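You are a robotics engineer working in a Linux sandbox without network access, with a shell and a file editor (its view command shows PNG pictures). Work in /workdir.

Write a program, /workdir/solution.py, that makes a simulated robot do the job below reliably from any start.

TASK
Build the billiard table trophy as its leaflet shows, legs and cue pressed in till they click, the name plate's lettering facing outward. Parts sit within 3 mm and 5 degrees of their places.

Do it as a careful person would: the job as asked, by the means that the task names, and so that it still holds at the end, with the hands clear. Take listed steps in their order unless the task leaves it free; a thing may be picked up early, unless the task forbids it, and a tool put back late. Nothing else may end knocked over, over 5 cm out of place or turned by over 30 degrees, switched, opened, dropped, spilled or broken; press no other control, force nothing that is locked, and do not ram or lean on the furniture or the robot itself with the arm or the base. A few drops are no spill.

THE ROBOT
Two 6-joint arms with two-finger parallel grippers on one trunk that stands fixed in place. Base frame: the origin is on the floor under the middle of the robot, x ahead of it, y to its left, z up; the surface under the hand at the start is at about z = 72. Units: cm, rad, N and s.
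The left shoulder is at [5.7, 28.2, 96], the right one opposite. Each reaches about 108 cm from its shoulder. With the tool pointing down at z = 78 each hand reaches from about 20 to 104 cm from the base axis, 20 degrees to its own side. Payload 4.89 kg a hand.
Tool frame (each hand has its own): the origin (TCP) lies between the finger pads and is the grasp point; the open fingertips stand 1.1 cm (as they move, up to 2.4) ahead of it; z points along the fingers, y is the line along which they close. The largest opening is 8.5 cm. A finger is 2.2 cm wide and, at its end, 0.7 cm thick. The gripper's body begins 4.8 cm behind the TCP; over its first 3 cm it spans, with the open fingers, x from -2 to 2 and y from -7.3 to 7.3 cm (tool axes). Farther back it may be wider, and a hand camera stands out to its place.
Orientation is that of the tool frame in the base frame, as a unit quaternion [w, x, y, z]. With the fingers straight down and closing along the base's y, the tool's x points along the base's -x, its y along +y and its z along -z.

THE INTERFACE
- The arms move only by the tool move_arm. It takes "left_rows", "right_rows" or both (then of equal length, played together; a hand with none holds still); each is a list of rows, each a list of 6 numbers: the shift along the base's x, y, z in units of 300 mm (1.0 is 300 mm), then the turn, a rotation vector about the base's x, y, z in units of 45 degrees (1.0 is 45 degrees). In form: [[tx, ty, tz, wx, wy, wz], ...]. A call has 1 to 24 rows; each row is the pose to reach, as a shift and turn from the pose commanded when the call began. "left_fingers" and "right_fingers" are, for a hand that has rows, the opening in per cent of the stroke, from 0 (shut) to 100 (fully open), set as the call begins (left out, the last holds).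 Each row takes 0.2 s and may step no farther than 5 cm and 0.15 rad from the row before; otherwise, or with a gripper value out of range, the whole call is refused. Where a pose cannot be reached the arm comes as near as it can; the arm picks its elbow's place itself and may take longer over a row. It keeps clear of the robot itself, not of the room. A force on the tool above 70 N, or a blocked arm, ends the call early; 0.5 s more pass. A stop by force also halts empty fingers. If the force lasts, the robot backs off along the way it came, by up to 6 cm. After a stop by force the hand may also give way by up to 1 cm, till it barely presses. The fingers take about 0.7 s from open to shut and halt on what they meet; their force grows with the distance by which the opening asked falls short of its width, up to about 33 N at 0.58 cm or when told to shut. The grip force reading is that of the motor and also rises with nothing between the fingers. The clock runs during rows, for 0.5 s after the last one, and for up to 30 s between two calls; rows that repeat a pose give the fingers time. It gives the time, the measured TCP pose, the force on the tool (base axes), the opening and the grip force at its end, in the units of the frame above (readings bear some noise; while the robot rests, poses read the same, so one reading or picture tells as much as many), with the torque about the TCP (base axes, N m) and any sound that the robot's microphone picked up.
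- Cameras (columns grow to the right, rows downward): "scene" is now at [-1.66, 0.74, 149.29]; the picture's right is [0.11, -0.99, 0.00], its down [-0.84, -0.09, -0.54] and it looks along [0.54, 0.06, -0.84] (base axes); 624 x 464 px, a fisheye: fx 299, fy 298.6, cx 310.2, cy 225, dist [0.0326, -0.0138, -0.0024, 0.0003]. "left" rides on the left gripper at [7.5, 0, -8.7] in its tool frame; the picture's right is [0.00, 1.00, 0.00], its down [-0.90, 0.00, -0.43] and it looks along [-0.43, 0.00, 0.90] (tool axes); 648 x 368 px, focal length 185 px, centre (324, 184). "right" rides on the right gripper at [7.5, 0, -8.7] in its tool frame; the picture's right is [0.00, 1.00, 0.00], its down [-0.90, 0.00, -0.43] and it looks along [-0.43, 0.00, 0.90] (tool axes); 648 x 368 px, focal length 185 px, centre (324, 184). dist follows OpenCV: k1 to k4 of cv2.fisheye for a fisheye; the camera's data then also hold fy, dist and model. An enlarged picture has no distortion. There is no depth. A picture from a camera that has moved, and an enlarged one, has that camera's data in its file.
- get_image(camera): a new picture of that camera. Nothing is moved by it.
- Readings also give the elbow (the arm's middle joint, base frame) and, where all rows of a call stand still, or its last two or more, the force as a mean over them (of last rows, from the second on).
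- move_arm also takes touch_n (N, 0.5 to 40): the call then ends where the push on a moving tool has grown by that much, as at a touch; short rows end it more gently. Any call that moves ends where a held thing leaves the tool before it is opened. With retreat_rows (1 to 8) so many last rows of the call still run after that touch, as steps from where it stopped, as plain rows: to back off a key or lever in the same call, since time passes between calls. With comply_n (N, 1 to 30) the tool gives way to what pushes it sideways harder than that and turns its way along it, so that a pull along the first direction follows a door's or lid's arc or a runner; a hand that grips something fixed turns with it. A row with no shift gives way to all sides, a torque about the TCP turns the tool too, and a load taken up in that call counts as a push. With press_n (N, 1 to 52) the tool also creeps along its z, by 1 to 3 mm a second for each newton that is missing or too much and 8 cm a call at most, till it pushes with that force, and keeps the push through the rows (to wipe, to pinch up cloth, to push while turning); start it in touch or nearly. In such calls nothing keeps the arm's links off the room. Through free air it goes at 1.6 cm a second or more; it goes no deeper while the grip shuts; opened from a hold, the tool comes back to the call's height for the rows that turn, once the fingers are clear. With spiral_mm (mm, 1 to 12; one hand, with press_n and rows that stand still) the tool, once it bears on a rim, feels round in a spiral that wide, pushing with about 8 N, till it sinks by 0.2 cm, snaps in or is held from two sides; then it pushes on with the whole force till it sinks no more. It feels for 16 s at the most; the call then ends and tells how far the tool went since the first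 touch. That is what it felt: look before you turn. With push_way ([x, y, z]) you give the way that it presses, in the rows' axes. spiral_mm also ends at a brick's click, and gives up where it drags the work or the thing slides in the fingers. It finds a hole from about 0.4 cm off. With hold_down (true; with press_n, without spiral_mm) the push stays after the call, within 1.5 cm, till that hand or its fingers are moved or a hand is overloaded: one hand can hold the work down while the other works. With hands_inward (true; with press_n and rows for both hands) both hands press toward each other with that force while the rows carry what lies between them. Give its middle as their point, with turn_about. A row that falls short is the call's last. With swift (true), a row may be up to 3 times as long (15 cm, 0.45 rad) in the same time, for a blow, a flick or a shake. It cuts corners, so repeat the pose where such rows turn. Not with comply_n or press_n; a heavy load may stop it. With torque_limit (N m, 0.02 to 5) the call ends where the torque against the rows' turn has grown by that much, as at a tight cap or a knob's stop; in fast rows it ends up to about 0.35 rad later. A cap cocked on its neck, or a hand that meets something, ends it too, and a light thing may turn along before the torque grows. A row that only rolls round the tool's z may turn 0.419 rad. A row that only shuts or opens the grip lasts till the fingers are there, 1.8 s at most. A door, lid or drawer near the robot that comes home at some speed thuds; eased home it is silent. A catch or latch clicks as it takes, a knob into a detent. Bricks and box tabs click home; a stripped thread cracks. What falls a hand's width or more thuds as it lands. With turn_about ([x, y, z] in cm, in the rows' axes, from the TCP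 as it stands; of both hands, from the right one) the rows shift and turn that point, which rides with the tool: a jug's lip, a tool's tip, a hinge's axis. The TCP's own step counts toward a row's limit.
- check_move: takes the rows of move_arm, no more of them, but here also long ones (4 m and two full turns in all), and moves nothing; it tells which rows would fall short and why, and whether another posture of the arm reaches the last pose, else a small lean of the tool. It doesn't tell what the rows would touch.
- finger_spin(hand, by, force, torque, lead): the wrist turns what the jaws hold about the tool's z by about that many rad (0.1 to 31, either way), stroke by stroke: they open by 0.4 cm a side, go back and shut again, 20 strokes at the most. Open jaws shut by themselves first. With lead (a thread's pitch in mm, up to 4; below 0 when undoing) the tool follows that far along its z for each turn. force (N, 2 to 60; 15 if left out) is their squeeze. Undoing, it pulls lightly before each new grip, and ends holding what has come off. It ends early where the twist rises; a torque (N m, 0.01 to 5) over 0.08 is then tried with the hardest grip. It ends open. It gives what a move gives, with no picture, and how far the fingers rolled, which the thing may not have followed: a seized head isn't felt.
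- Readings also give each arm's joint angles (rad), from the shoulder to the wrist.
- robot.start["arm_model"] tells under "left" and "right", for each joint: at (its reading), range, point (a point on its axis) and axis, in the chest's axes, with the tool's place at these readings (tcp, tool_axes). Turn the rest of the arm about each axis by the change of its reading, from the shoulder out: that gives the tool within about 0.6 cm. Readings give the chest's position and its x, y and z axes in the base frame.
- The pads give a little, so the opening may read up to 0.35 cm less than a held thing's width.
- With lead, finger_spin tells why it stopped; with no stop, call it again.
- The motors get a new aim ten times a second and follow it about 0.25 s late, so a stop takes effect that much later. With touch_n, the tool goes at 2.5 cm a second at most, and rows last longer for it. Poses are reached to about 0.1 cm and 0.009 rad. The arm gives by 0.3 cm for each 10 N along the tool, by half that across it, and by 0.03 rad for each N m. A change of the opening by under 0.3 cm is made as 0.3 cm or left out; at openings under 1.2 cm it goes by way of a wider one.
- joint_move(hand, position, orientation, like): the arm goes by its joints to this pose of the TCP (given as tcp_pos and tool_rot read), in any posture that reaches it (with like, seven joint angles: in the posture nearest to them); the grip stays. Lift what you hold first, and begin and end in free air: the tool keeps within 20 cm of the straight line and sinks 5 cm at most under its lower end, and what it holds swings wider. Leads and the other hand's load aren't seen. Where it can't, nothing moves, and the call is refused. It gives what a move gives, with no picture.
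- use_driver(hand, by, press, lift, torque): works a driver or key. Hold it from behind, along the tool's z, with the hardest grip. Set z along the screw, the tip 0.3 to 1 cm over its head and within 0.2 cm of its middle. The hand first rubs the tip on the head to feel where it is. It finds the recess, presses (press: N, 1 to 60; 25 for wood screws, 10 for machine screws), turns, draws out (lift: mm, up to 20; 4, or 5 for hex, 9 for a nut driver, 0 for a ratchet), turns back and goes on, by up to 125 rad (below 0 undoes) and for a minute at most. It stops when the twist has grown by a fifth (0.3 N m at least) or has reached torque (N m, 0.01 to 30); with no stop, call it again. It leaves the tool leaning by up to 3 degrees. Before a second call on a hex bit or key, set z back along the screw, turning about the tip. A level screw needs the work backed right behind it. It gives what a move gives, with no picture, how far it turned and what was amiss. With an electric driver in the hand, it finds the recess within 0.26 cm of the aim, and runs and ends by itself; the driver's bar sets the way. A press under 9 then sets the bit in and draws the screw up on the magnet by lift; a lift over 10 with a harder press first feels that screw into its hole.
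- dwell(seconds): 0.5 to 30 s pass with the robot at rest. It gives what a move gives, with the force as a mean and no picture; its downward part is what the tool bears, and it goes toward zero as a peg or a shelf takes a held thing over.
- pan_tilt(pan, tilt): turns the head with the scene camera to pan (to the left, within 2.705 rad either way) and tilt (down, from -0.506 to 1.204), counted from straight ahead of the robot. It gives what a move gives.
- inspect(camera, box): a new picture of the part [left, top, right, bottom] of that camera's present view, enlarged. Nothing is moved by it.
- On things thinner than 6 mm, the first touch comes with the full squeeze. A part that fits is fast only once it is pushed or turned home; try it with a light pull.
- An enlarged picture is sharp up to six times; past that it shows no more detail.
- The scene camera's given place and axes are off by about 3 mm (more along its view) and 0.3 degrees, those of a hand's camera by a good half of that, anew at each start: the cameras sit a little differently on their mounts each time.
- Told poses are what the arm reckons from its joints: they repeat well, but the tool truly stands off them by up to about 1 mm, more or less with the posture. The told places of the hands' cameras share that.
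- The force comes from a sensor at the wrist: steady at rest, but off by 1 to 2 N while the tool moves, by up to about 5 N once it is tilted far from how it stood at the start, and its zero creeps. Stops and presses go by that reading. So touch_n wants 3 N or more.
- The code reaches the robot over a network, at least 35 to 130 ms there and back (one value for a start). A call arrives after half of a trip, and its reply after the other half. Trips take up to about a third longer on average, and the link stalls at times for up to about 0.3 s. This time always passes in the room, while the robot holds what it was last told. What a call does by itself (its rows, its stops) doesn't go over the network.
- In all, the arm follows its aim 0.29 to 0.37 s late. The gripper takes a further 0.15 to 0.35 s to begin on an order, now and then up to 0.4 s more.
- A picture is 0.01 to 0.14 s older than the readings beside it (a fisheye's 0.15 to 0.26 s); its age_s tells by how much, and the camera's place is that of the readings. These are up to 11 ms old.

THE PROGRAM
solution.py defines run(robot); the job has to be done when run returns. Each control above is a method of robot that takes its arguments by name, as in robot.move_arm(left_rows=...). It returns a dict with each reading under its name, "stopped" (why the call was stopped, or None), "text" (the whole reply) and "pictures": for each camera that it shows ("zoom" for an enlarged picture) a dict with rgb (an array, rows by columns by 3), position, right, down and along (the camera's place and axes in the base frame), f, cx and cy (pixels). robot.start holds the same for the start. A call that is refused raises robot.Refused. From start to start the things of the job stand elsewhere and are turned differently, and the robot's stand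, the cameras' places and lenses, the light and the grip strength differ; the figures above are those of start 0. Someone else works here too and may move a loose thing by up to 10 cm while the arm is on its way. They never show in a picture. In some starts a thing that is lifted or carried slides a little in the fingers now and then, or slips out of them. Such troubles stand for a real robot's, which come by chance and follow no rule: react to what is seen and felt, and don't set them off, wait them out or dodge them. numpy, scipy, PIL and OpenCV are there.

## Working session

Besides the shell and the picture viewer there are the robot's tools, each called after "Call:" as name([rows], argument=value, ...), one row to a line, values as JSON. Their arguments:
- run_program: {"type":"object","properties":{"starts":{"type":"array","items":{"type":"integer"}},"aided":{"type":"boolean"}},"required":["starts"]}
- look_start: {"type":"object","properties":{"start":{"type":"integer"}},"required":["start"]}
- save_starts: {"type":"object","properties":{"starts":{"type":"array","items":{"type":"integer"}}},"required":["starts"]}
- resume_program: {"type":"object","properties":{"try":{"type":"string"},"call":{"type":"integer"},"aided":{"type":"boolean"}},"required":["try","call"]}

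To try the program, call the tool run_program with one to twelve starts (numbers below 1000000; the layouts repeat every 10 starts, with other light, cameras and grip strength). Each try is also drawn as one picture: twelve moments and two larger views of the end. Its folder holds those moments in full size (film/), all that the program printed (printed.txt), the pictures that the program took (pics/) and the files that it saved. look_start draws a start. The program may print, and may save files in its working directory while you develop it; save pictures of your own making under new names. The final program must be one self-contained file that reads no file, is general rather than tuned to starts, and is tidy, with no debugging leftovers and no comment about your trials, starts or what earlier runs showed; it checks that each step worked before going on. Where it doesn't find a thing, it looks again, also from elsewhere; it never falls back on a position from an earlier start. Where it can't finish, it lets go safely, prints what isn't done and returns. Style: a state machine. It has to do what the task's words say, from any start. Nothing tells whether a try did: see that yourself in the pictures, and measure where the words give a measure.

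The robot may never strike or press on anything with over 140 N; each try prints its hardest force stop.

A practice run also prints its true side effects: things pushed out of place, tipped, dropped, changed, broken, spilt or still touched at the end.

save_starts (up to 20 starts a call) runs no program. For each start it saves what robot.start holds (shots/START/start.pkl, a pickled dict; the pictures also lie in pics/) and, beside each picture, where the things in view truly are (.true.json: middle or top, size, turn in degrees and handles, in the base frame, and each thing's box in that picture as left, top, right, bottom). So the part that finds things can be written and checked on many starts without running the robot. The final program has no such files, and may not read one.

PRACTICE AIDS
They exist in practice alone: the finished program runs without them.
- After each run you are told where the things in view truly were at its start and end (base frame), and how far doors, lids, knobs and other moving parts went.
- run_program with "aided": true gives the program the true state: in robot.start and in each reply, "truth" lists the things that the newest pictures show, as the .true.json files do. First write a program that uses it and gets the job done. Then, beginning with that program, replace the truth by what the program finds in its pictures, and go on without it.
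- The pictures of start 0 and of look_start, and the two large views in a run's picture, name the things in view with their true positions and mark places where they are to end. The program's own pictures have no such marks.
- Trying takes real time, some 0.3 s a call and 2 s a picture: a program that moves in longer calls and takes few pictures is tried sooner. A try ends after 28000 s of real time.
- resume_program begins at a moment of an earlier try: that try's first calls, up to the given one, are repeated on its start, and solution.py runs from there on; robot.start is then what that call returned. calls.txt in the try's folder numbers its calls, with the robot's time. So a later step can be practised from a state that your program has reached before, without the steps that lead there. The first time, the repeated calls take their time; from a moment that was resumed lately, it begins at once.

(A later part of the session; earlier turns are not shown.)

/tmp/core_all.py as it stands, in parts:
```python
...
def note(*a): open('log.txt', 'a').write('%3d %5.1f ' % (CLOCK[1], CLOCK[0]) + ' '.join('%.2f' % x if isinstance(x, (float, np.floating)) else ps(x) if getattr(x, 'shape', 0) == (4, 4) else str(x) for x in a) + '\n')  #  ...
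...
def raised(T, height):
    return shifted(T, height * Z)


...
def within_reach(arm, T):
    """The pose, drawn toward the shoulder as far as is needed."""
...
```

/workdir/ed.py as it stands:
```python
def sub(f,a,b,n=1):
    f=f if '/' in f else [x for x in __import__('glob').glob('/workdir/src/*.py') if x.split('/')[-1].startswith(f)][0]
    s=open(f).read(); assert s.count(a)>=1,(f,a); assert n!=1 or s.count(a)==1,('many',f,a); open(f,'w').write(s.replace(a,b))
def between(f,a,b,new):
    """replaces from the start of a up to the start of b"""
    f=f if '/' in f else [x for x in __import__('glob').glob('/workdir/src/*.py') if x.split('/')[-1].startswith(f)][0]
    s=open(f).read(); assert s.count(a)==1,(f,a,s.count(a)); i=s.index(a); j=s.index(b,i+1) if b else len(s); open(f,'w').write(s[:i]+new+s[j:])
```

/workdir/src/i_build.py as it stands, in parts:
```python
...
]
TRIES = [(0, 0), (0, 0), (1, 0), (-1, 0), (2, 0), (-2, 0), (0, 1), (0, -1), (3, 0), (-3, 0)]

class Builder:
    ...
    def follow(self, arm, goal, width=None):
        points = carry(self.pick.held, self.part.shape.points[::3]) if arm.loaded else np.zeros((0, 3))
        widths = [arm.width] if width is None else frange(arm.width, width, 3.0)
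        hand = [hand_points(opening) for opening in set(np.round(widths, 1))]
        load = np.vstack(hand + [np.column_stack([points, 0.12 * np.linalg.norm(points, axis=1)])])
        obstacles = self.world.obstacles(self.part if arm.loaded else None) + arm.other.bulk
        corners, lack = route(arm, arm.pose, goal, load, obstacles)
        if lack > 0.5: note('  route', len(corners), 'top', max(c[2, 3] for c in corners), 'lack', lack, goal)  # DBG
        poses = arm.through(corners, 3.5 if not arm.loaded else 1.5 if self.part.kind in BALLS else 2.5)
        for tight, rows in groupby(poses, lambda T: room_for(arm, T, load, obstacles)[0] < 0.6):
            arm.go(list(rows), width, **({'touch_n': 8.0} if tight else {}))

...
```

```bash
cd /workdir; cat src/g_plan.py
```

```text
# ---------------------------------------------------------------------------- grips and paths

TWO_WAYS = ('beam', 'middle slate')


@dataclass
class Hold:
    """Where the pads meet a part, in the part's frame."""
    point: tuple
    axis: np.ndarray
    width: float
    depth: float = 1.2          # how far at most the fingertips go past the point
    cost: float = 0.0
    leeway: float = 0.0         # how far beside the pads' middle the point may lie


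@dataclass
class Pick:
    """A pose in which the hand can close on a part, and the part's pose in the hand then.

    With a stroke, the fingers are shut and push the part along that way instead, or drag it if it is thin.
    """
    arm: Arm
    thing: Thing
    tool: np.ndarray
    opening: float
    width: float
    held: np.ndarray
    cost: float
    stroke: np.ndarray = None

    @property
    def drags(self):
        return self.stroke is not None and self.thing.thin

    def backed(self, distance):
        """The tool's pose so far back on the way in: upward, but keeping the part between the fingers."""
        closing, along = self.tool[:3, 1:3].T
        return shifted(self.tool, distance * (-along if self.drags else unit(Z - closing * closing[2])))


@dataclass
class Place:
    """The pose at which the hand lets go of a part: drop above the part's goal."""
    goal: np.ndarray
    drop: float
    cost: float
    held: np.ndarray            # the part's pose in the hand that this was planned for

    def tool(self, held, height=0.0):
        return raised(self.goal, height) @ inv(held)


def holds(thing):
    kind, shape = thing.kind, thing.shape
    up = thing.pose[2, :3]
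    round_about = [flat(0, 0, 0, yaw)[:3, 0] @ thing.pose[:3, :3] for yaw in np.arange(12) * deg(15)]
    if kind in BALLS:
        return [Hold((0, 0, 0), axis, 2.2, 0.55, leeway=0.4) for axis in round_about]
    if kind in TURNED:
        stands = up[2] > 0.7
        axes = [unit(axis * [1, 1, 0]) for axis in round_about] if stands else [unit(np.cross(Z, up))]
        if kind == 'cue':
            return [Hold((0, 0, 9.0), axis, 0.95, 1.3) if stands else Hold((0, 0, 5.3), axis, 1.12) for axis in axes]
        others = [] if stands else [Hold((0, 0, 3.4), axes[0], 2.27, 1.0, 1.5), Hold((0, 0, 3.1), Z, 6.2, 0.8, 2.5, 0.45)]
        return [Hold((0, 0, 4.35), axis, 2.27, 1.0) for axis in axes] + others
    width, centre = shape.high - shape.low, shape.middle
    if kind == 'plate' and abs(up[2]) > 0.7:
        return [Hold(centre + np.sign(up[2]) * Z, X, 8.0, 1.0)]
    if kind == 'plate':
        by_ends = [Hold(centre + z * Z, X, 8.0, cost=4 + abs(z)) for z in (0, -0.5, 0.5)]
        return [Hold(centre + x * X, Z, width[2], cost=abs(x)) for x in (0, -1.2, 1.2)] + by_ends
    if 'slate' in kind:
        return [Hold((0, y, 0.6), X, width[0], cost=0.5 * abs(y)) for y in (0, -1.5, 1.5)]
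    if thing.toppled:
        thick = BEAM_TOP if kind == 'beam' else width[2]
        ways = product(both(2 * width[0] / 9), ((Y, width[1]), (Z, thick)))
        return [Hold((x, centre[1], thick / 2), axis, across) for x, (axis, across) in ways]
    return [Hold((x, centre[1], 0.9), Y, width[1], cost=0.5 * abs(x)) for x in np.arange(-2, 3) * width[0] / 9]


def hand_at(tool, width):
    points = hand_points(round(width, 1))
    return np.column_stack([carry(tool, points[:, :3]), points[:, 3]])


def hand_balls(arm, tool, width, posture=None):
    return np.vstack([hand_at(tool, width), (posture or arm.posture(tool)).links])


def released(width):
    """The opening at which the fingers are clear of a part this wide."""
    return min(width + 0.5, STROKE)


def strain(posture):
    return 0.5 * max(0, posture.stretch - 76) + 3 * max(0, abs(posture.spin) - 2.6)


def tightness(room):
    return 5 * max(0.0, 0.6 - room)


def grips(thing):
    """Ways to close on the part: cost, pose of the tool, opening, width and the part's pose in the hand."""
    axes = np.vstack([thing.pose[:3, :3].T, -thing.pose[:3, :3].T])
    up = Z if thing.kind in BALLS + TURNED else axes[axes[:, 2].argmax()]
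    floor, found = (thing.points @ up).min() + max(0, BENCH_Z - thing.points[:, 2].min()), []
    lies = thing.kind in TURNED and thing.pose[2, 2] < 0.7
    levels = {'middle slate': [(0.42, 0)], 'end slate': [(0.22, 0)], 'plate': [(-0.05, 0)], 'cue': [(0.12, 0)]}.get(
        thing.kind, [(0.22, 0)] if thing.kind in BALLS + TURNED else [(0.25, 0), (0.75, 1.5)])
    for hold in holds(thing):
        point, axis = carry(thing.pose, hold.point), thing.pose[:3, :3] @ hold.axis
        if abs(axis[2]) > 0.5:
            continue
        tip = tip_ahead(hold.width)
        raising = lies and not hold.leeway
        square = thing.kind == 'cue' or thing.kind == 'plate' and hold.axis is Z
        tilts = (0, 12, 22, 30, 38, 45, 52, 60) if raising else (0,) if square else (0, 12, 24, 36, 48)
        sideways = [(0, 0, 0, 0)]       # lean toward a finger, twist, shift along the pads, cost
        if hold.leeway:
            sideways += [(0, 0, shift, 1.0) for shift in both(hold.leeway)]
        if thing.kind in BALLS:
            sideways += [(lean, 0, 0, 2.5) for lean in both(12)]
        elif hold.width < 2.5 and (lies or thing.kind not in TURNED):
            sideways += [(lean, 0, 0, 2.5) for lean in both(9)]
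        if 'slate' in thing.kind:
            sideways += [(0, twist, 0, 0.4 * abs(twist)) for twist in (-9, -5, 5, 9)]
        for closing in (axis, -axis):
            straight = np.eye(4)
            straight[:3, 2] = unit(closing * (closing @ up) - up)
            straight[:3, 0], straight[:3, 1], straight[:3, 3] = np.cross(closing, straight[:3, 2]), closing, point
            for tilt in sorted({sign * tilt for tilt in tilts for sign in (-1, 1)}):
                for (lean, twist, shift, side_cost), (level, level_cost) in product(sideways, levels):
                    pad = pose((0.7 * np.sin(deg(tilt)) + shift, 0, hold.depth - tip))
                    tool = straight @ flat(0, 0, 0, deg(twist)) @ pose(turn=(0, deg(tilt), 0)) @ pose(turn=(deg(lean), 0, 0)) @ pad
                    corners = [(x, y, tip) for x in both(1.1) for y in both(hold.width / 2 + 1.0)]
                    back = pose((0, 0, min(0, (floor + level - (carry(tool, corners) @ up).min()) / (tool[:3, 2] @ up))))
                    if hold.leeway and (abs(pad[0, 3]) > 0.65 or hold.depth + back[2, 3] < 0.25):
                        continue
                    held = inv(straight @ pose(turn=(0, deg(tilt), 0)) @ pad @ back) @ thing.pose
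                    cost = hold.cost + side_cost + level_cost + 0.04 * abs(abs(tilt) - 45 * raising)
                    cost += 3 * (thing.kind == 'leg' and abs(unit(carry(inv(held), CAMERA) - thing.shape.middle)[2]) > 0.89)
                    for play, play_cost in ((0.9, 0), (0.45, 0.8)):
                        opening = min(hold.width + play + 0.05 * abs(twist), STROKE)
                        found.append((cost + play_cost, tool @ back, opening, hold.width, held))
    return sorted(found, key=lambda grip: grip[0])


def shows_lettering(held):
    """Whether the hand's camera is on the lettered side of a plate that is held so."""
    return carry(inv(held), CAMERA)[1] < 0


def variants(kind, goal, held):
    """The poses of the part that all count as the goal; the plate goes into its slot only with the lettering in sight."""
    if kind in BALLS:
        ways = product(yaw_of(goal) + np.arange(8) * deg(45), deg([0, -20, 20]), (0, -0.25, 0.25))
        tools = [oriented(goal[:3, 3], yaw) @ pose((0, beside, 0), (0, tilt, 0)) for yaw, tilt, beside in ways]
        return [tool @ pose(turn=turn_of(held)) for tool in tools]
    if kind == 'plate' and goal[2, 2] > 0.7 and goal[2, 3] > BENCH_Z + 0.5 and not shows_lettering(held):
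        return []
    turns = np.arange(24) * deg(15) if kind in TURNED else (0, np.pi) if kind in TWO_WAYS else (0,)
    return [goal @ flat(0, 0, 0, turn) for turn in turns]


def best_place(arm, kind, held, width, goals, obstacles):
    """The best way to set the held part down at one of the goals, or None."""
    options = []
    for goal in goals:
        for variant in variants(kind, goal, held):
            tool = variant @ inv(held)
            if -tool[2, 2] > np.cos(deg(62)) and abs(tool[2, 1]) < 0.2:
                postures = [arm.posture(raised(tool, height)) for height in (0, 5)]
                if all(posture.reached for posture in postures):
                    cost = max(map(strain, postures)) + 0.15 * abs(postures[0].spin) + 1.5 * (1 + tool[2, 2])
                    options.append((cost + np.linalg.norm(variant[:3, 3] - goal[:3, 3]), variant, tool))
    best, opening = None, released(width)
    for cost, variant, tool in sorted(options, key=lambda option: option[0]):
        if best and best.cost <= cost:
            break
        thin = 'slate' in kind or kind == 'plate' and variant[2, 2] < 0.7
        for drop in (0.25, 0.4, 0.55, 0.7) if kind in BALLS else (0, 0.2, 0.4, 0.6) if thin else (0,):
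            room = obstacles.clearance(hand_balls(arm, raised(tool, drop), opening))
            if room > 0.1:
                beside = obstacles.only(obstacles.bounds[1][:, 2] > hand_balls(arm, raised(tool, drop), width)[:, 2].min())
                room = min(beside.clearance(hand_balls(arm, raised(tool, drop + rise), opening)) for rise in (0, 2, 4))
                points = carry(raised(variant, 2.0), SHAPES[kind].points[::8])
                unseen = hidden_share(points, carry(raised(tool, 2.0), CAMERA), obstacles)
                total = cost + 2 * drop + tightness(room) + 6 * unseen
                if room > 0.1 and (best is None or total < best.cost):
                    best = Place(variant, drop, total, held)
                break
    return best


def covered(thing, others):
    """Whether one of the others lies on the thing."""
    solids = solids_of(others)
    solids = solids.only(solids.bounds[1][:, 2] > thing.points[:, 2].min() + 0.35)
    return thing.kind not in IN_HOLDER and solids.clearance(Shape.rows(thing.points + 0.9 * Z, [0])) < -0.25


def hidden_share(points, eye, obstacles):
    return obstacles.near(points[0], 16).hide(points, eye).mean()


def best_pick(arms, thing, goals, obstacles, limit=np.inf):
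    """The best way to take the part so that it can be set down at one of the goals, or None."""
    least = -0.3 if thing.hemmed else 0.03 if thing.exact else -0.2
    beside = obstacles.only(obstacles.bounds[1][:, 2] > thing.points[:, 2].min() + 0.35)
    best, places = None, {}
    for cost, tool, opening, width, held in grips(thing):
        for arm in arms:
            blame = sum(max(0, 1 - change_between(tool, miss) / 5) for miss in arm.misses)
            pick = Pick(arm, thing, tool, opening, width, held, cost + 4 * blame + 0.02 * abs(tool[1, 3] - 25 * arm.side))
            if pick.cost >= limit or blame > 1.2:
                continue
            way = [pick.backed(distance) for distance in (0, 2, 4.5)]
            postures = [arm.posture(T) for T in way]
            pick.cost += max(map(strain, postures))
            if pick.cost >= limit or not all(posture.reached for posture in postures):
                continue
            hand = hand_balls(arm, tool, opening, postures[0])
            if obstacles.clearance(hand, 0.5) < least:
                continue
            blocking = beside.only(beside.bounds[1][:, 2] > hand[:, 2].min())
            room = min(blocking.clearance(hand_balls(arm, T, opening, posture), 0.6) for T, posture in zip(way, postures))
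            pick.cost += tightness(room) + 3 * hidden_share(thing.points[::8], carry(way[1], CAMERA), beside)
            if room < least or pick.cost >= limit:
                continue
            key = (arm, width, *held_key(thing.kind, held))
            if key not in places:
                places[key] = best_place(arm, thing.kind, held, width, goals, obstacles)
            if places[key] and pick.cost + places[key].cost < limit:
                pick.cost += places[key].cost
                best, limit = pick, pick.cost
    return best


def best_handover(giver, thing, held, goals, obstacles):
    """The pose in which a toppled part is held out, and the other hand's pick, a quarter turn nearer to upright."""
    taker, kind, quarter = giver.other, thing.kind, np.pi / 2
    roll = quarter * np.round(np.arctan2(-held[2, 1], -held[2, 2]) / quarter)
    righted = Thing(kind, raised(resting(kind, (roll - np.sign(roll) * quarter, 0, 0)), BENCH_Z))
    halfway = pose(turn=(roll - np.sign(roll) * quarter / 2, 0, 0)) @ pose(-thing.shape.middle)
    places = product((8, 13, 20, 28), (50, 42, 58), (0, -12, 12), deg([0, 180, -30, 150, 30, 210]))
    poses = [flat(x, y, BENCH_Z + height, yaw) @ halfway for height, x, y, yaw in places]

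    def suits(arm, tool, width):
        posture = arm.posture(tool)
        return (tool[1, 2] * arm.side < -0.3 and posture.reached and strain(posture) < 0.5
                and obstacles.clearance(hand_balls(arm, tool, width, posture)) > 1.5)

    poses = [T for T in poses if suits(giver, T @ inv(held), giver.width)
             and obstacles.clearance(Shape.rows(Thing(kind, T).points, [0]), 4) > 3]
    giving, best, limit = hand_solids(halfway @ inv(held), released(giver.width)), None, np.inf
    for cost, tool, opening, width, taken in takewhile(lambda grip: grip[0] < limit, grips(righted)):
        pick = Pick(taker, thing, halfway @ inv(taken), opening, width, taken, cost)
        sees_face = kind != 'plate' or righted.toppled or shows_lettering(taken)
        if (np.allclose(tool @ taken, righted.pose) and sees_face
                and all(giving.clearance(hand_at(pick.backed(distance), opening)) > 0.4 for distance in (0, 2, 4.5))):
            T = next((T for T in poses if suits(taker, T @ inv(taken), opening)), None)
            if T is not None and not righted.toppled:
                place = best_place(taker, kind, taken, width, goals, obstacles)
                cost += place.cost if place else np.inf
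            if T is not None and cost < limit:
                best, limit = (T @ inv(held), pick), cost
    return best


def strokes(arms, thing, beside, area):
    """For each way in which the part can be pushed: its yaw, and for each cm of it how hemmed in the part is there."""
    def hemmed(shift):
        middle = thing.middle + shift
        above = np.array([(*middle + height * Z, radius) for height, radius in ((7, 5.5), (13, 8))])
        stretch = min(arm.posture(oriented(middle + 2 * Z, 0)).stretch for arm in arms)
        return 0.3 * max(0, stretch - 77) - beside.clearance(above, 3.0)

    body = np.vstack([thing.points, thing.points + 0.9 * Z])
    walls = [yaw_of(T) for T in beside.near(thing.middle, thing.shape.size + 2).poses] + list(deg([0, 30, 60]))
    for yaw in np.add.outer(np.unique(np.round(np.mod(walls, np.pi / 2), 2)), np.arange(4) * np.pi / 2).ravel():
        rooms, costs = [], []
        for shift in np.arange(17)[:, None] * flat(0, 0, 0, yaw)[:3, 0]:
            rooms.append(beside.clearance(Shape.rows(body + shift, [0]), 3.0))
            if rooms[-1] < min(rooms[0], 0) - 0.15 or np.any(((thing.points + shift)[:, :2] < area[0] + 4) & (shift[:2] < 0)):
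                break
            costs.append(hemmed(shift) - rooms[-1] + 0.1 * len(costs))
        yield yaw, np.array(costs) - costs[0]


def lowest_tip(tool):
    """The middle of the lowest edge or face of the shut fingers."""
    points = carry(tool, hand_shapes(0.0)[0].points)
    return points[points[:, 2] < points[:, 2].min() + 0.01].mean(0)


def behind(thing, tool, way, side):
    """The tool's pose, shifted so that the shut fingers stand just behind the part, and the cost of pushing from there."""
    fingers = hand_shapes(0.0)[0].points
    tool = shifted(tool, side * np.cross(Z, way) + (thing.points[:, 2].min() + 0.3 - lowest_tip(tool)[2]) * Z)
    while thing.solids.clearance(Shape.rows(carry(tool, fingers), [0])) < -0.1:
        tool = shifted(tool, -0.3 * way)
    tips = carry(tool, fingers[fingers[:, 2] > tip_ahead(0.0) - 1])
    cost = 0.5 * max(0, (tips @ way).max() - (thing.points @ way).min())        # beside the part, the fingers wedge it
    while thing.solids.clearance(Shape.rows(carry(tool, fingers), [0])) < 0.35:
        tool = shifted(tool, -0.3 * way)
    return tool, cost


def on_top(thing, tool, way, side):
    """The tool's pose, shifted so that the shut fingers rest on the leading half of a thin part, to drag it."""
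    ahead = thing.points @ way
    spot = thing.middle + (0.4 + side / 2) * (thing.points[ahead > ahead.max() - 0.3].mean(0) - thing.middle)
    spot[2] = thing.points[:, 2].max()
    return shifted(tool, spot - lowest_tip(tool)), 0.0


def best_nudge(arms, thing, obstacles, area):
    """The best way to slide a hemmed-in part along to where there is room round it, or None."""
    def free(arm, tool):
        return arm.posture(tool).reached and beside.clearance(hand_balls(arm, tool, 0.0), 0.3) > 0.15

    def supported(tool):
        return not thing.thin or obstacles.clearance(Shape.rows(lowest_tip(tool)[None] - 0.8 * Z, [0])) < -0.25

    best, limit = None, 1.0 if thing.hemmed else -0.2
    beside = obstacles.only(obstacles.bounds[1][:, 2] > thing.points[:, 2].min() + 0.35)
    ways = sorted(strokes(arms, thing, beside, area), key=lambda way: way[1].min())
    tilts = (0, -20, 20, -38, 38) + both(55) * thing.thin
    for (yaw, costs), tilt, spin, side, arm in product(ways, tilts, np.arange(8) * deg(45), (0, -0.7, 0.7), arms):
        way, cost = flat(0, 0, 0, yaw)[:3, 0], 0.02 * abs(tilt) + 0.3 * abs(np.sin(2 * spin)) + 0.1 * abs(side)
        if costs.min() + cost >= limit:
            continue
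        tool = oriented(thing.middle, yaw + spin) @ pose(turn=(0, deg(tilt), 0)) @ pose(-tip_ahead(0.0) * Z)
        if not arm.posture(tool).reached:
            continue
        tool, awkward = (on_top if thing.thin else behind)(thing, tool, way, side)
        pick = Pick(arm, thing, tool, 0.0, 0.0, np.eye(4), cost + awkward, way)
        if all(free(arm, pick.backed(distance)) for distance in (5, 2.5)):
            path = (shifted(tool, length * way) for length in range(costs.argmin() + 1))
            count = len(list(takewhile(lambda T: supported(T) and free(arm, T), path)))
            if count > 2 and pick.cost + costs[2:count].min() < limit:
                pick.cost, pick.stroke = pick.cost + costs[2:count].min(), (2.3 + costs[2:count].argmin()) * way
                best, limit = pick, pick.cost
    return best


def held_key(kind, held):
    """What tells one way of holding from another, leaving out turns that the part does not show."""
    return np.round(held[:3, 3:] if kind in BALLS else held[:3, 2:] if kind in TURNED else held[:3], 1).ravel()


def within_reach(arm, T):
    """The pose, drawn toward the shoulder as far as is needed."""
    for _ in range(40):
        if arm.posture(T).stretch < UPPER_ARM + FOREARM - 1.5:
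            break
        T = shifted(T, unit((arm.shoulder - T[:3, 3]) * [1, 1, 0]))
    return T


def room_for(arm, T, load, obstacles):
    """The room round the arm and its load (balls in the tool's frame); over the bench, some is kept for things not known."""
    posture = arm.posture(T)
    balls = np.vstack([np.column_stack([carry(T, load[:, :3]), load[:, 3]]), posture.links])
    return obstacles.clearance(balls), (balls[:, 2] - balls[:, 3]).min() - BENCH_Z - 2.4, 20 * (UPPER_ARM + FOREARM - 0.3 - posture.stretch)


def route(arm, start, goal, load, obstacles):
    """Corners of a low, free path for the arm and its load, and what room it lacks."""
    def room(T):
        return min(room_for(arm, T, load, obstacles))

    def lack(corners, worst):
        most = 0.0
        for A, B in zip([start] + corners, corners):
            for T in arm.between(A, B, 2.0, 0.2):
                wanted = min([1.8] + [free - 0.15 + 0.25 * change_between(T, end) for end, free in ends])
                most = max(most, wanted - room(T))
                if most >= worst:
                    return most
        return most

    ends = [(start, room(start)), (goal, room(goal))]
    low, best = min(start[2, 3], goal[2, 3]), ([goal], np.inf)
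    for rise, pull in sorted(product(range(0, 33, 3), (0, 10, 22)), key=lambda way: way[0] + 0.8 * way[1]):
        up, over = (within_reach(arm, raised(T, low + rise - T[2, 3])) if T[2, 3] < low + rise - 0.5 else None for T in (start, goal))
        corners = [up, over, goal]
        if pull:
            way = arm.between(start if up is None else up, goal if over is None else over, 2.0)
            corners.insert(1, shifted(way[len(way) // 2], -pull * X))
        corners = [corner for corner in corners if corner is not None]
        lacking = lack(corners, best[1])
        if lacking < best[1]:
            best = corners, lacking
        if lacking <= 0:
            break
    return best
```

```bash
cd /workdir; cat pv.py; python3 pv.py 033_start48 643 648 651 654 655 656; ls runs/033_start48 | head -40; ls runs/033_start48/film
```

```text
"""pv.py RUN call call ... : montage of the program's pictures -> /tmp/m.png (sN = N-th survey overview)"""
import sys
from dbg import picfile,rundir
from PIL import Image,ImageDraw
r=sys.argv[1]; ims=[]
for c in sys.argv[2:]:
    im=Image.open(picfile(r,int(c))).convert('RGB')
    if im.height>400: im=im.crop((0,100,624,468))
    ImageDraw.Draw(im).text((3,3),c,fill=(0,255,0)); ims.append(im)
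cols=2; M=Image.new('RGB',(648*cols,368*((len(ims)+1)//cols)))
for k,i in enumerate(ims): M.paste(i,((k%cols)*648,(k//cols)*368))
M.save('/tmp/m.png')
calls.txt
film
film.png
fits.pkl
log.txt
pics
printed.txt
solution.py
start.pkl
state113.pkl
state152.pkl
state178.pkl
state182.pkl
state223.pkl
state268.pkl
state28.pkl
state295.pkl
state321.pkl
state350.pkl
state378.pkl
state404.pkl
state431.pkl
state461.pkl
state495.pkl
state524.pkl
state552.pkl
state58.pkl
state583.pkl
state609.pkl
state62.pkl
state640.pkl
state672.pkl
state676.pkl
state707.pkl
state722.pkl
state733.pkl
state757.pkl
00_0s.png
01_73s.png
02_101s.png
03_158s.png
04_224s.png
05_281s.png
06_396s.png
07_495s.png
08_688s.png
09_941s.png
10_1043s.png
11_1189s.png
```

View /tmp/m.png

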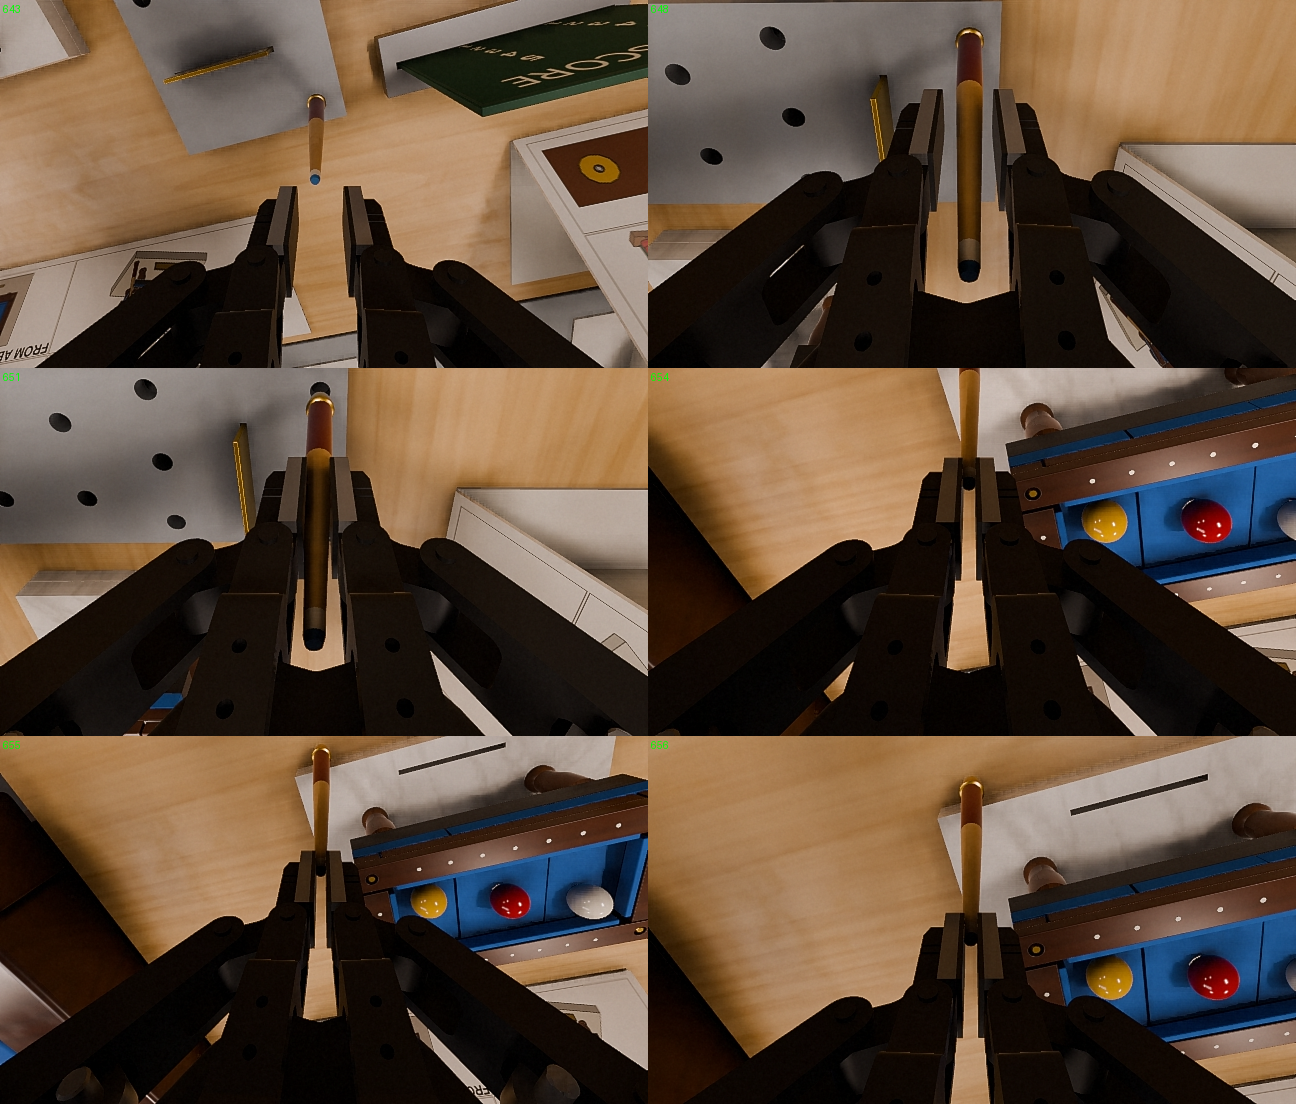

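```bash
cd /workdir; python3 -c "
from PIL import Image
a=[Image.open('runs/033_start48/film/'+n) for n in ('09_941s.png','10_1043s.png','11_1189s.png')]
print(a[0].size)
w,h=a[0].size
M=Image.new('RGB',(w*2,h*2))
for k,i in enumerate(a): M.paste(i,((k%2)*w,(k//2)*h))
M.thumbnail((1500,1100));M.save('/tmp/m.png')"; cat runs/033_start48/printed.txt | tail -20; ls runs/033_start48 | tail -5
```

```text
(640, 400)
rear left leg: it moved in the fingers
rear left leg: slipped out of the fingers
front left leg: it has been moved
middle slate: the red ball has to be moved first
cue: not to be made out over the work
name plate: not where it was
name plate: not found
The trophy is built.
state676.pkl
state707.pkl
state722.pkl
state733.pkl
state757.pkl
```

View /tmp/m.png

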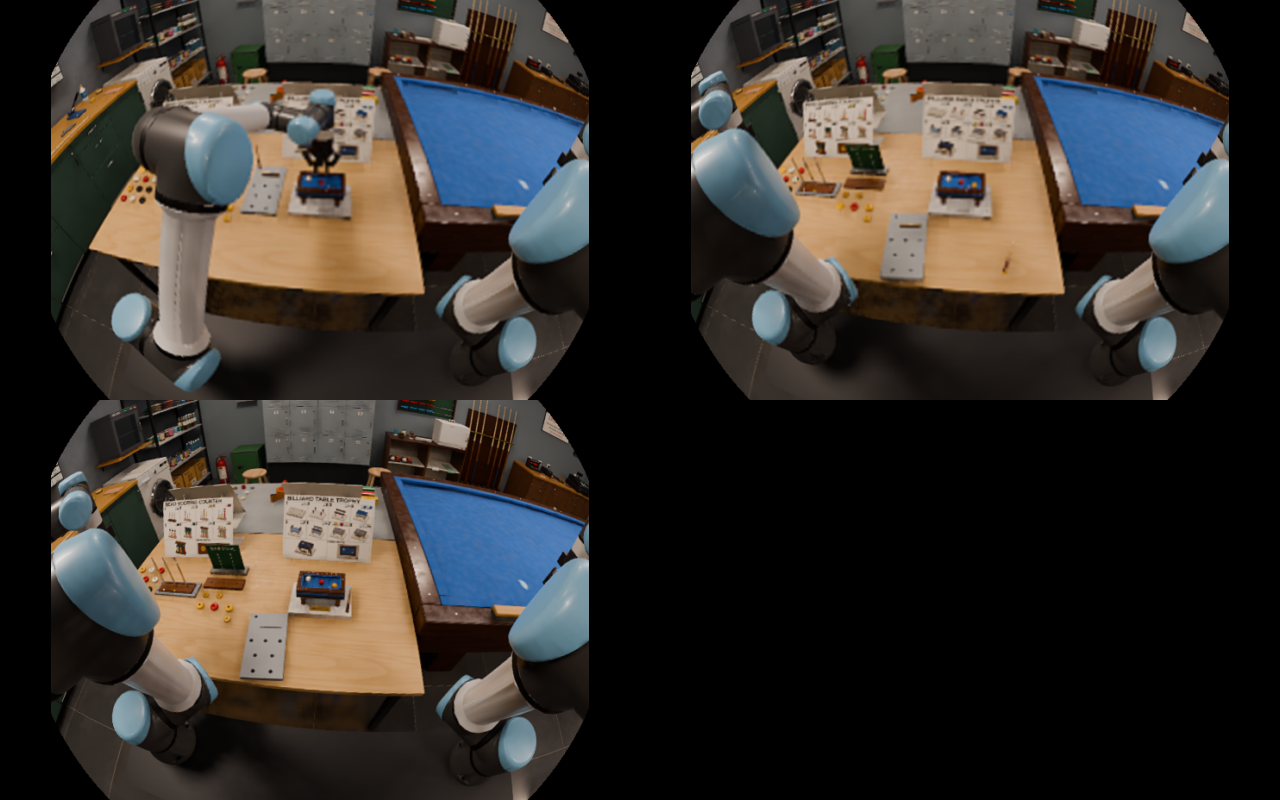

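```bash
cd /workdir; cat > e20.py <<'EOF'
from ed import *
sub('i', """        if lack > 0.5: note('  route'""", """        if arm.loaded and self.part.kind == 'cue':
            corners = [within_reach(arm, raised(T, CUE_SLIDE)) for T in (arm.pose, *corners)] + [goal]
        if lack > 0.5: note('  route'""")
sub('i', """TRIES = [(0, 0)""", """CUE_SLIDE = 4.5         # the cue can slide so far down in the fingers and still be held, so it is carried that much higher
TRIES = [(0, 0)""")
EOF
python3 e20.py; ./build.sh; cat build.sh; cat src/b_shapes.py
```

```text
2530 solution.py
#!/bin/sh
# build.sh [final]
cd /workdir
if [ "$1" = final ]; then cat src/*.py | grep -v '# DBG$' > solution.py; else cat src/*.py > solution.py; fi
python3 -m py_compile solution.py && wc -l solution.py
# ---------------------------------------------------------------------------- solid models

BENCH, BLUE, WOOD, BLACK, BRASS, PALE, RED, IVORY, GREEN, WINE, MAPLE = range(11)
BOX, ROUND, SPHERE = range(3)


class Solids:
    """Boxes, cylinders and spheres, kept in arrays for distances and lines of sight."""

    def __init__(self, poses=(), halves=(), kinds=()):
        self.poses = np.reshape(poses, (-1, 4, 4))
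        self.halves = np.reshape(halves, (-1, 3))
        self.kinds = np.asarray(kinds, int)

    def __add__(self, other):
        return Solids(np.concatenate([self.poses, other.poses]), np.vstack([self.halves, other.halves]),
                      np.concatenate([self.kinds, other.kinds]))

    def at(self, T):
        return Solids(T @ self.poses, self.halves, self.kinds)

    def only(self, keep):
        return Solids(self.poses[keep], self.halves[keep], self.kinds[keep])

    def local(self, points):
        return (points[None] - self.poses[:, None, :3, 3]) @ self.poses[:, :3, :3]

    def distances(self, points):
        """Signed distance of each point (columns) from each solid (rows)."""
        q = np.abs(self.local(points))
        turned, ball = self.kinds == ROUND, self.kinds == SPHERE
        q[turned, :, 0], q[turned, :, 1] = np.hypot(q[turned, :, 0], q[turned, :, 1]), -99
        q[ball, :, 0], q[ball, :, 1:] = np.linalg.norm(q[ball], axis=2), -99
        q -= self.halves[:, None]
        inside = np.minimum(np.maximum(np.maximum(q[..., 0], q[..., 1]), q[..., 2]), 0)
        np.maximum(q, 0, out=q)
        return np.sqrt(dot(q, q)) + inside

    @cached_property
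    def bounds(self):
        extent = np.einsum('nij,nj->ni', np.abs(self.poses[:, :3, :3]), self.halves)
        return self.poses[:, :3, 3] - extent, self.poses[:, :3, 3] + extent

    def clearance(self, balls, most=2.0):
        """The least room between the solids and the balls (rows of middle and radius), up to most."""
        points, reach = balls[:, :3], balls[:, 3:] + most
        low, high = self.bounds
        some = np.flatnonzero(np.all((low < (points + reach).max(0)) & (high > (points - reach).min(0)), axis=1))
        close = np.ones((len(some), len(points)), bool)
        for k in range(3):
            close &= (low[some, k, None] < points[:, k] + reach[:, 0]) & (high[some, k, None] > points[:, k] - reach[:, 0])
        if not close.any():
            return most
        balls = balls[close.any(0)]
        return min(most, (self.only(some[close.any(1)]).distances(balls[:, :3]) - balls[:, 3]).min())

    def near(self, point, reach):
        return self.only(self.distances(np.array([point]))[:, 0] < reach)

    def hide(self, points, eye, shrink=0.05):
        """Which of the points are hidden from the eye."""
        start = self.local(points)
        ray = self.local(eye[None]) - start + 1e-9
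        half = self.halves[:, None] - shrink
        a, b = (-half - start) / ray, (half - start) / ray
        enter, leave = np.minimum(a, b).max(2), np.maximum(a, b).min(2)
        for kind, axes in ((ROUND, 2), (SPHERE, 3)):
            k = self.kinds == kind
            s, r = start[k, :, :axes], ray[k, :, :axes]
            middle = -dot(s, r) / dot(r, r)
            chord = middle ** 2 - (dot(s, s) - half[k, :, 0] ** 2) / dot(r, r)
            chord = np.sign(chord) * np.sqrt(np.abs(chord))
            enter[k], leave[k] = np.maximum(enter[k], middle - chord), np.minimum(leave[k], middle + chord)
        return (np.maximum(enter, 0) < np.minimum(leave, 1)).any(0)


class Shape:
    """A thing's model: its solids, the edges that a camera can see, and points of its skin.

    A row of `edges` holds a point, the edge's direction, the normals of the two faces that meet
    there and their colour.  A row of `skin` holds a point, its normal and its colour.
    """

    def __init__(self, spacing=0.3):
        self.spacing = spacing
        self.solids = Solids()
        self.edges = np.zeros((0, 13))
        self.skin = np.zeros((0, 7))
        self.cones = np.zeros((0, 6))
        self.radius = None

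    @staticmethod
    def rows(points, *columns):
        return np.hstack([points] + [np.broadcast_to(c, (len(points), np.shape(c)[-1])) for c in columns])

    def add_edges(self, points, along, normal_a, normal_b, colour):
        self.edges = np.vstack([self.edges, self.rows(points, along, normal_a, normal_b, [colour])])

    def add_skin(self, points, normal, colour):
        self.skin = np.vstack([self.skin, self.rows(points, normal, [colour])])

    def middles(self, half, step):
        count = max(1, int(round(2 * half / step)))
        return ((np.arange(count) + 0.5) / count * 2 - 1) * half

    def box(self, xs, ys, zs, colour, frame=np.eye(4), solid=True):
        low, high = np.transpose([xs, ys, zs])
        T, half = frame @ pose((low + high) / 2), (high - low) / 2
        axes, middle = T[:3, :3].T, T[:3, 3]
        for i, j, k in ((0, 1, 2), (1, 2, 0), (2, 0, 1)):
            line = middle + self.middles(half[i], self.spacing)[:, None] * axes[i]
            for a in (-1, 1):
                for b in (-1, 1):
                    points = line + a * half[j] * axes[j] + b * half[k] * axes[k]
                    self.add_edges(points, axes[i], a * axes[j], b * axes[k], colour)
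            u, v = np.meshgrid(self.middles(half[j], 2 * self.spacing), self.middles(half[k], 2 * self.spacing))
            face = middle + u.reshape(-1, 1) * axes[j] + v.reshape(-1, 1) * axes[k]
            for a in (-1, 1):
                self.add_skin(face + a * half[i] * axes[i], a * axes[i], colour)
        if solid:
            self.solids += Solids(T, half, [BOX])
        return self

    def ring(self, radius):
        angles = self.middles(np.pi, min(0.55, self.spacing / radius))
        return np.column_stack([np.cos(angles), np.sin(angles), 0 * angles])

    def lathe(self, x, y, profile, colour):
        """A turned body on an upright axis; the profile lists (z, radius) from below."""
        foot = np.array([x, y, 0.0])
        slopes = [(r1 - r0) / (z1 - z0) for (z0, r0), (z1, r1) in zip(profile, profile[1:])]
        for i, (z, r) in enumerate(profile):
            out = self.ring(r)
            below = unit(out - slopes[i - 1] * Z) if i else -Z + 0 * out
            above = unit(out - slopes[i] * Z) if i < len(slopes) else Z + 0 * out
            if above[0, 2] > below[0, 2]:
                self.add_edges(foot + z * Z + r * out, np.cross(Z, out), below, above, colour)
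        for (z0, r0), (z1, r1), slope in zip(profile, profile[1:], slopes):
            for z in (z0 + z1) / 2 + self.middles((z1 - z0) / 2, self.spacing):
                r = r0 + slope * (z - z0)
                out = self.ring(r)[::2]
                self.cones = np.vstack([self.cones, (x, y, z, r, slope, colour)])
                self.add_skin(foot + z * Z + r * out, unit(out - slope * Z), colour)
            count = int(abs(r1 - r0) / 0.16) + 1
            for share in (np.arange(count) + 0.5) / count:
                r = r0 + (r1 - r0) * share
                self.solids += Solids(pose((x, y, z0 + (z1 - z0) * share)), (r, r, (z1 - z0) / 2 / count), [ROUND])
        return self

    def spot(self, x, y, z, radius, colour):
        """A hole or a dot in a face of this colour that looks up."""
        out, middle = self.ring(radius), np.array([x, y, z])
        self.add_edges(middle + radius * out, np.cross(Z, out), Z, Z - 0.01 * out, colour)
        self.skin = self.skin[np.linalg.norm(self.skin[:, :3] - middle, axis=1) > radius + 0.1]
        return self

    def slot(self, y, z, half_length, half_width, colour):
        line = np.array([0, y, z]) + self.middles(half_length, self.spacing)[:, None] * X
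        for side in (-1, 1):
            self.add_edges(line + side * half_width * Y, X, Z, Z - 0.01 * side * Y, colour)
            self.add_edges(np.array([[side * half_length, y, z]]), Y, Z, Z - 0.01 * side * X, colour)
        self.skin = self.skin[np.linalg.norm(self.skin[:, None, :3] - line, axis=2).min(1) > half_width + 0.1]
        return self

    def sphere(self, radius, colour):
        self.radius, self.colour = radius, colour
        self.solids += Solids(np.eye(4), [radius] * 3, [SPHERE])
        for z in self.middles(1, 0.25):
            out = self.ring(1)[::2] * np.sqrt(1 - z * z) + z * Z
            self.add_skin(radius * out, out, colour)
        poles = np.vstack([np.eye(3), -np.eye(3)])
        self.add_skin(radius * poles, poles, colour)
        return self

    def add(self, other, T):
        """Takes in another model, standing upright at this pose."""
        for name, ways in (('edges', (3, 6, 9)), ('skin', (3,)), ('cones', ())):
            rows = getattr(other, name).copy()
            rows[:, :3] = carry(T, rows[:, :3])
            for k in ways:
                rows[:, k:k + 3] = rows[:, k:k + 3] @ T[:3, :3].T
            setattr(self, name, np.vstack([getattr(self, name), rows]))
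        self.solids += other.solids.at(T)
        return self

    def done(self):
        """Drops the edges and skin that lie in seams."""
        point, a, b = self.edges[:, :3], self.edges[:, 6:9], self.edges[:, 9:12]
        boxes = self.solids.only(self.solids.kinds == BOX)
        if len(boxes.kinds):
            seam = [boxes.distances(point + 0.05 * side).min(0) < -0.01 for side in (a - b, b - a, a + b)]
            self.edges = self.edges[~np.any(seam, 0)]
            self.skin = self.skin[boxes.distances(self.skin[:, :3] + 0.05 * self.skin[:, 3:6]).min(0) > 0]
        self.points = np.vstack([self.skin[:, :3], self.edges[::2, :3]])
        self.low, self.high = self.points.min(0), self.points.max(0)
        self.middle, self.long = (self.low + self.high) / 2, np.argmax(self.high - self.low)
        self.size = np.linalg.norm(self.points - self.middle, axis=1).max()
        return self

    def outline(self, eye):
        """The edges as seen from the eye: rows of point, direction, outward way, colour, weight."""
        if self.radius:
            distance, toward = np.linalg.norm(eye), unit(eye)
            u = unit(np.cross(toward, [0.3, 0.5, 0.1]))
            out = self.ring(2) @ np.array([u, np.cross(toward, u), toward])
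            share = self.radius / distance
            points = self.radius * (share * toward + np.sqrt(1 - share ** 2) * out)
            return self.rows(points, np.cross(toward, out), out, [self.colour], [1])
        point, along, a, b, colour = np.split(self.edges, [3, 6, 9, 12], axis=1)
        sight = unit(eye - point)
        face_a, face_b, sharp = dot(a, sight), dot(b, sight), dot(a, b)
        front, back = np.maximum(face_a, face_b), np.minimum(face_a, face_b)
        marking, crease = sharp > 0.9999, back > 0.05
        weight = np.where(marking, front > 0.2, np.where(crease, 0.3 * (sharp < 0.5), front > 0.0))
        outward = np.where(marking[:, None], unit(b - a), a + b)
        found = [self.rows(point, along, outward, colour, weight[:, None])[weight > 0]]
        x, y, z, r, slope, colour = self.cones.T
        cosine = (r + slope * (eye[2] - z)) / (np.hypot(eye[0] - x, eye[1] - y) + 1e-9)
        for side in (-1, 1):
            angle = np.arctan2(eye[1] - y, eye[0] - x) + side * np.arccos(np.clip(cosine, -1, 1))
            out = np.column_stack([np.cos(angle), np.sin(angle), 0 * angle])
            points = np.column_stack([x, y, z]) + r[:, None] * out
            rows = self.rows(points, unit(Z + slope[:, None] * out), out, colour[:, None], [1])
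            found.append(rows[np.abs(cosine) < 0.98])
        return np.vstack(found)


def pin(top, foot):
    return [(foot, 0.295), (top - 0.15, 0.295), (top, 0.18)]


def both(half):
    return -half, half


def plinth_shape():
    shape = Shape(0.4).box(both(12), both(8.2), (0, PLINTH_TOP), PALE)
    for x, y in LEG_HOLES + [CUE_HOLE]:
        shape.spot(x, y, PLINTH_TOP, 0.6, PALE)
    return shape.slot(SLOT_Y, PLINTH_TOP, 4.05, 0.19, PALE).done()


def holder_shape():
    shape = Shape(0.4).box(both(7.18), both(13.48), (0, HOLDER_TOP), PALE)
    for x, y in HOLDER_LEG_HOLES + HOLDER_BALL_HOLES:
        shape.spot(x, y, HOLDER_TOP, 0.7, PALE)
    return shape.done()


def leg_shape():
    body = [(1.2, 1.07), (1.56, 1.095), (1.92, 0.835), (2.7, 0.915), (3.65, 1.13), (LEG_SHOULDER, 1.14)]
    shape = Shape(0.2).lathe(0, 0, [(0, 0.455), (0.16, 0.58), (1.2, 0.58)], WOOD).lathe(0, 0, body, WOOD)
    return shape.lathe(0, 0, pin(6.2, LEG_SHOULDER), BRASS).done()


def beam_shape():
    shape = Shape().box(both(8.98), both(0.9), (0, BEAM_TOP), BLACK)
    for side in (-1, 1):
        shape.spot(6.6 * side, 0, BEAM_TOP, 0.36, BLACK).lathe(8.2 * side, 0, pin(3.8, BEAM_TOP), BRASS)
    return shape.lathe(0, 0, pin(2.35, BEAM_TOP), BRASS).done()


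def slate_shape(half_width, pin_x, ball_hole):
    shape = Shape().box(both(half_width), both(5.3), (0, 0.9), BLUE).spot(*ball_hole, 0.9, 0.7, BLUE)
    return shape.spot(pin_x, 4.4, 0.9, 0.36, BLUE).spot(pin_x, -4.4, 0.9, 0.36, BLUE).done()


def rail_shape(lower, upper, half_width, cushion, holes, dots):
    """A rail along x with its cushion toward +y."""
    shape = Shape(0.25).box(both(lower), both(half_width), (0, 0.7), WOOD)
    shape.box(both(upper), both(half_width), (0.7, 1.4), WOOD)
    shape.box(both(cushion), (half_width, half_width + 0.4), (0.35, 1.27), BLUE)
    for x in both(holes):
        shape.spot(x, 0, 1.4 if upper > lower else 0.7, 0.36, WOOD)
    for x in dots:
        shape.spot(x, 0, 1.4, 0.12, WOOD)
    return shape.done()


def cue_shape():
    shape = Shape().lathe(0, 0, [(0, 0.455), (0.16, 0.58), (1.2, 0.58)], BRASS).lathe(0, 0, [(1.2, 0.75), (1.5, 0.75)], BRASS)
    shape.lathe(0, 0, [(1.5, 0.59), (6.75, 0.54)], WINE).lathe(0, 0, [(6.75, 0.54), (13.6, 0.25)], MAPLE)
    return shape.lathe(0, 0, [(13.6, 0.25), (14.1, 0.25)], PALE).lathe(0, 0, [(14.1, 0.24), (14.3, 0.24)], BLUE).done()


def bead_shape(colour):
    return Shape().lathe(0, 0, [(0, 1.4), (0.45, 1.77), (1.35, 1.77), (1.8, 1.4)], colour).spot(0, 0, 1.8, 0.45, colour).done()


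def bar_shape():
    shape = Shape(0.5).box(both(9.47), both(2.89), (0, 1.42), WOOD)
    for x in (-6.1, 0, 6.1):
        shape.spot(x, 0, 1.42, 0.36, WOOD)
    return shape.done()


def abacus_shape():
    shape = Shape(0.6).box(both(12), both(4.5), (0, 0.8), PALE).box(both(9.4), both(2.9), (0.8, 2.2), WOOD)
    for x in (-6.1, 0, 6.1):
        shape.lathe(x, 0, [(2.2, 0.35), (19, 0.35)], BENCH)
    return shape.done()


PLINTH_TOP, HOLDER_TOP, LEG_SHOULDER, BEAM_TOP = 2.6, 1.8, 5.2, 1.6
LEG_HOLES = [(-6.6, 5.8), (6.6, 5.8), (-6.6, -3.0), (6.6, -3.0)]
CUE_HOLE, SLOT_Y = (10.4, -6.2), -6.4
HOLDER_LEG_HOLES = [(-3, -11), (3, -11), (-3, -5), (3, -5)]
HOLDER_BALL_HOLES = [(-5.2, 1), (0, 1), (5.2, 1)]

BALLS = ('white ball', 'red ball', 'yellow ball')
TURNED = ('leg', 'cue')
ONE_WAY_UP = ('beam', 'short rail', 'long rail', 'plate')
SHAPES = {
    'plinth': plinth_shape(),
    'holder': holder_shape(),
    'leg': leg_shape(),
    'beam': beam_shape(),
    'middle slate': slate_shape(2.88, 0, (0, 0)),
    'end slate': slate_shape(2.98, 2.2, (-1.0, -1.4)),
    'short rail': rail_shape(5.29, 3.39, 0.78, 2.99, 4.4, 1.7 * np.arange(-1, 2)),
    'long rail': rail_shape(7.29, 8.99, 0.88, 6.83, 8.2, 1.8 * np.arange(-3, 4)),
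    'white ball': Shape().sphere(1.1, IVORY).done(),
    'red ball': Shape().sphere(1.1, RED).done(),
    'yellow ball': Shape().sphere(1.1, BRASS).done(),
    'plate': Shape(0.25).box(both(3.98), both(0.16), (0, 3.78), BRASS).done(),
    'cue': cue_shape(),
    'leaflet': Shape(1.0).box(both(21), (0, 0.3), (0, 29.7), PALE, pose((0, 0, 0.2), (-deg(30), 0, 0))).done(),
    'score board': Shape(0.6).box(both(9.0), both(2.4), (0, 1.95), PALE).box(both(7.7), both(0.2), (1.95, 16.3), GREEN).done(),
    'abacus': abacus_shape(),
    'bar': bar_shape(),
    'nut': Shape().lathe(0, 0, [(0, 1.39), (1, 1.39)], BRASS).spot(0, 0, 1, 0.35, BRASS).done(),
    'white bead': bead_shape(IVORY),
    'red bead': bead_shape(RED),
    'yellow bead': bead_shape(BRASS),
}
```

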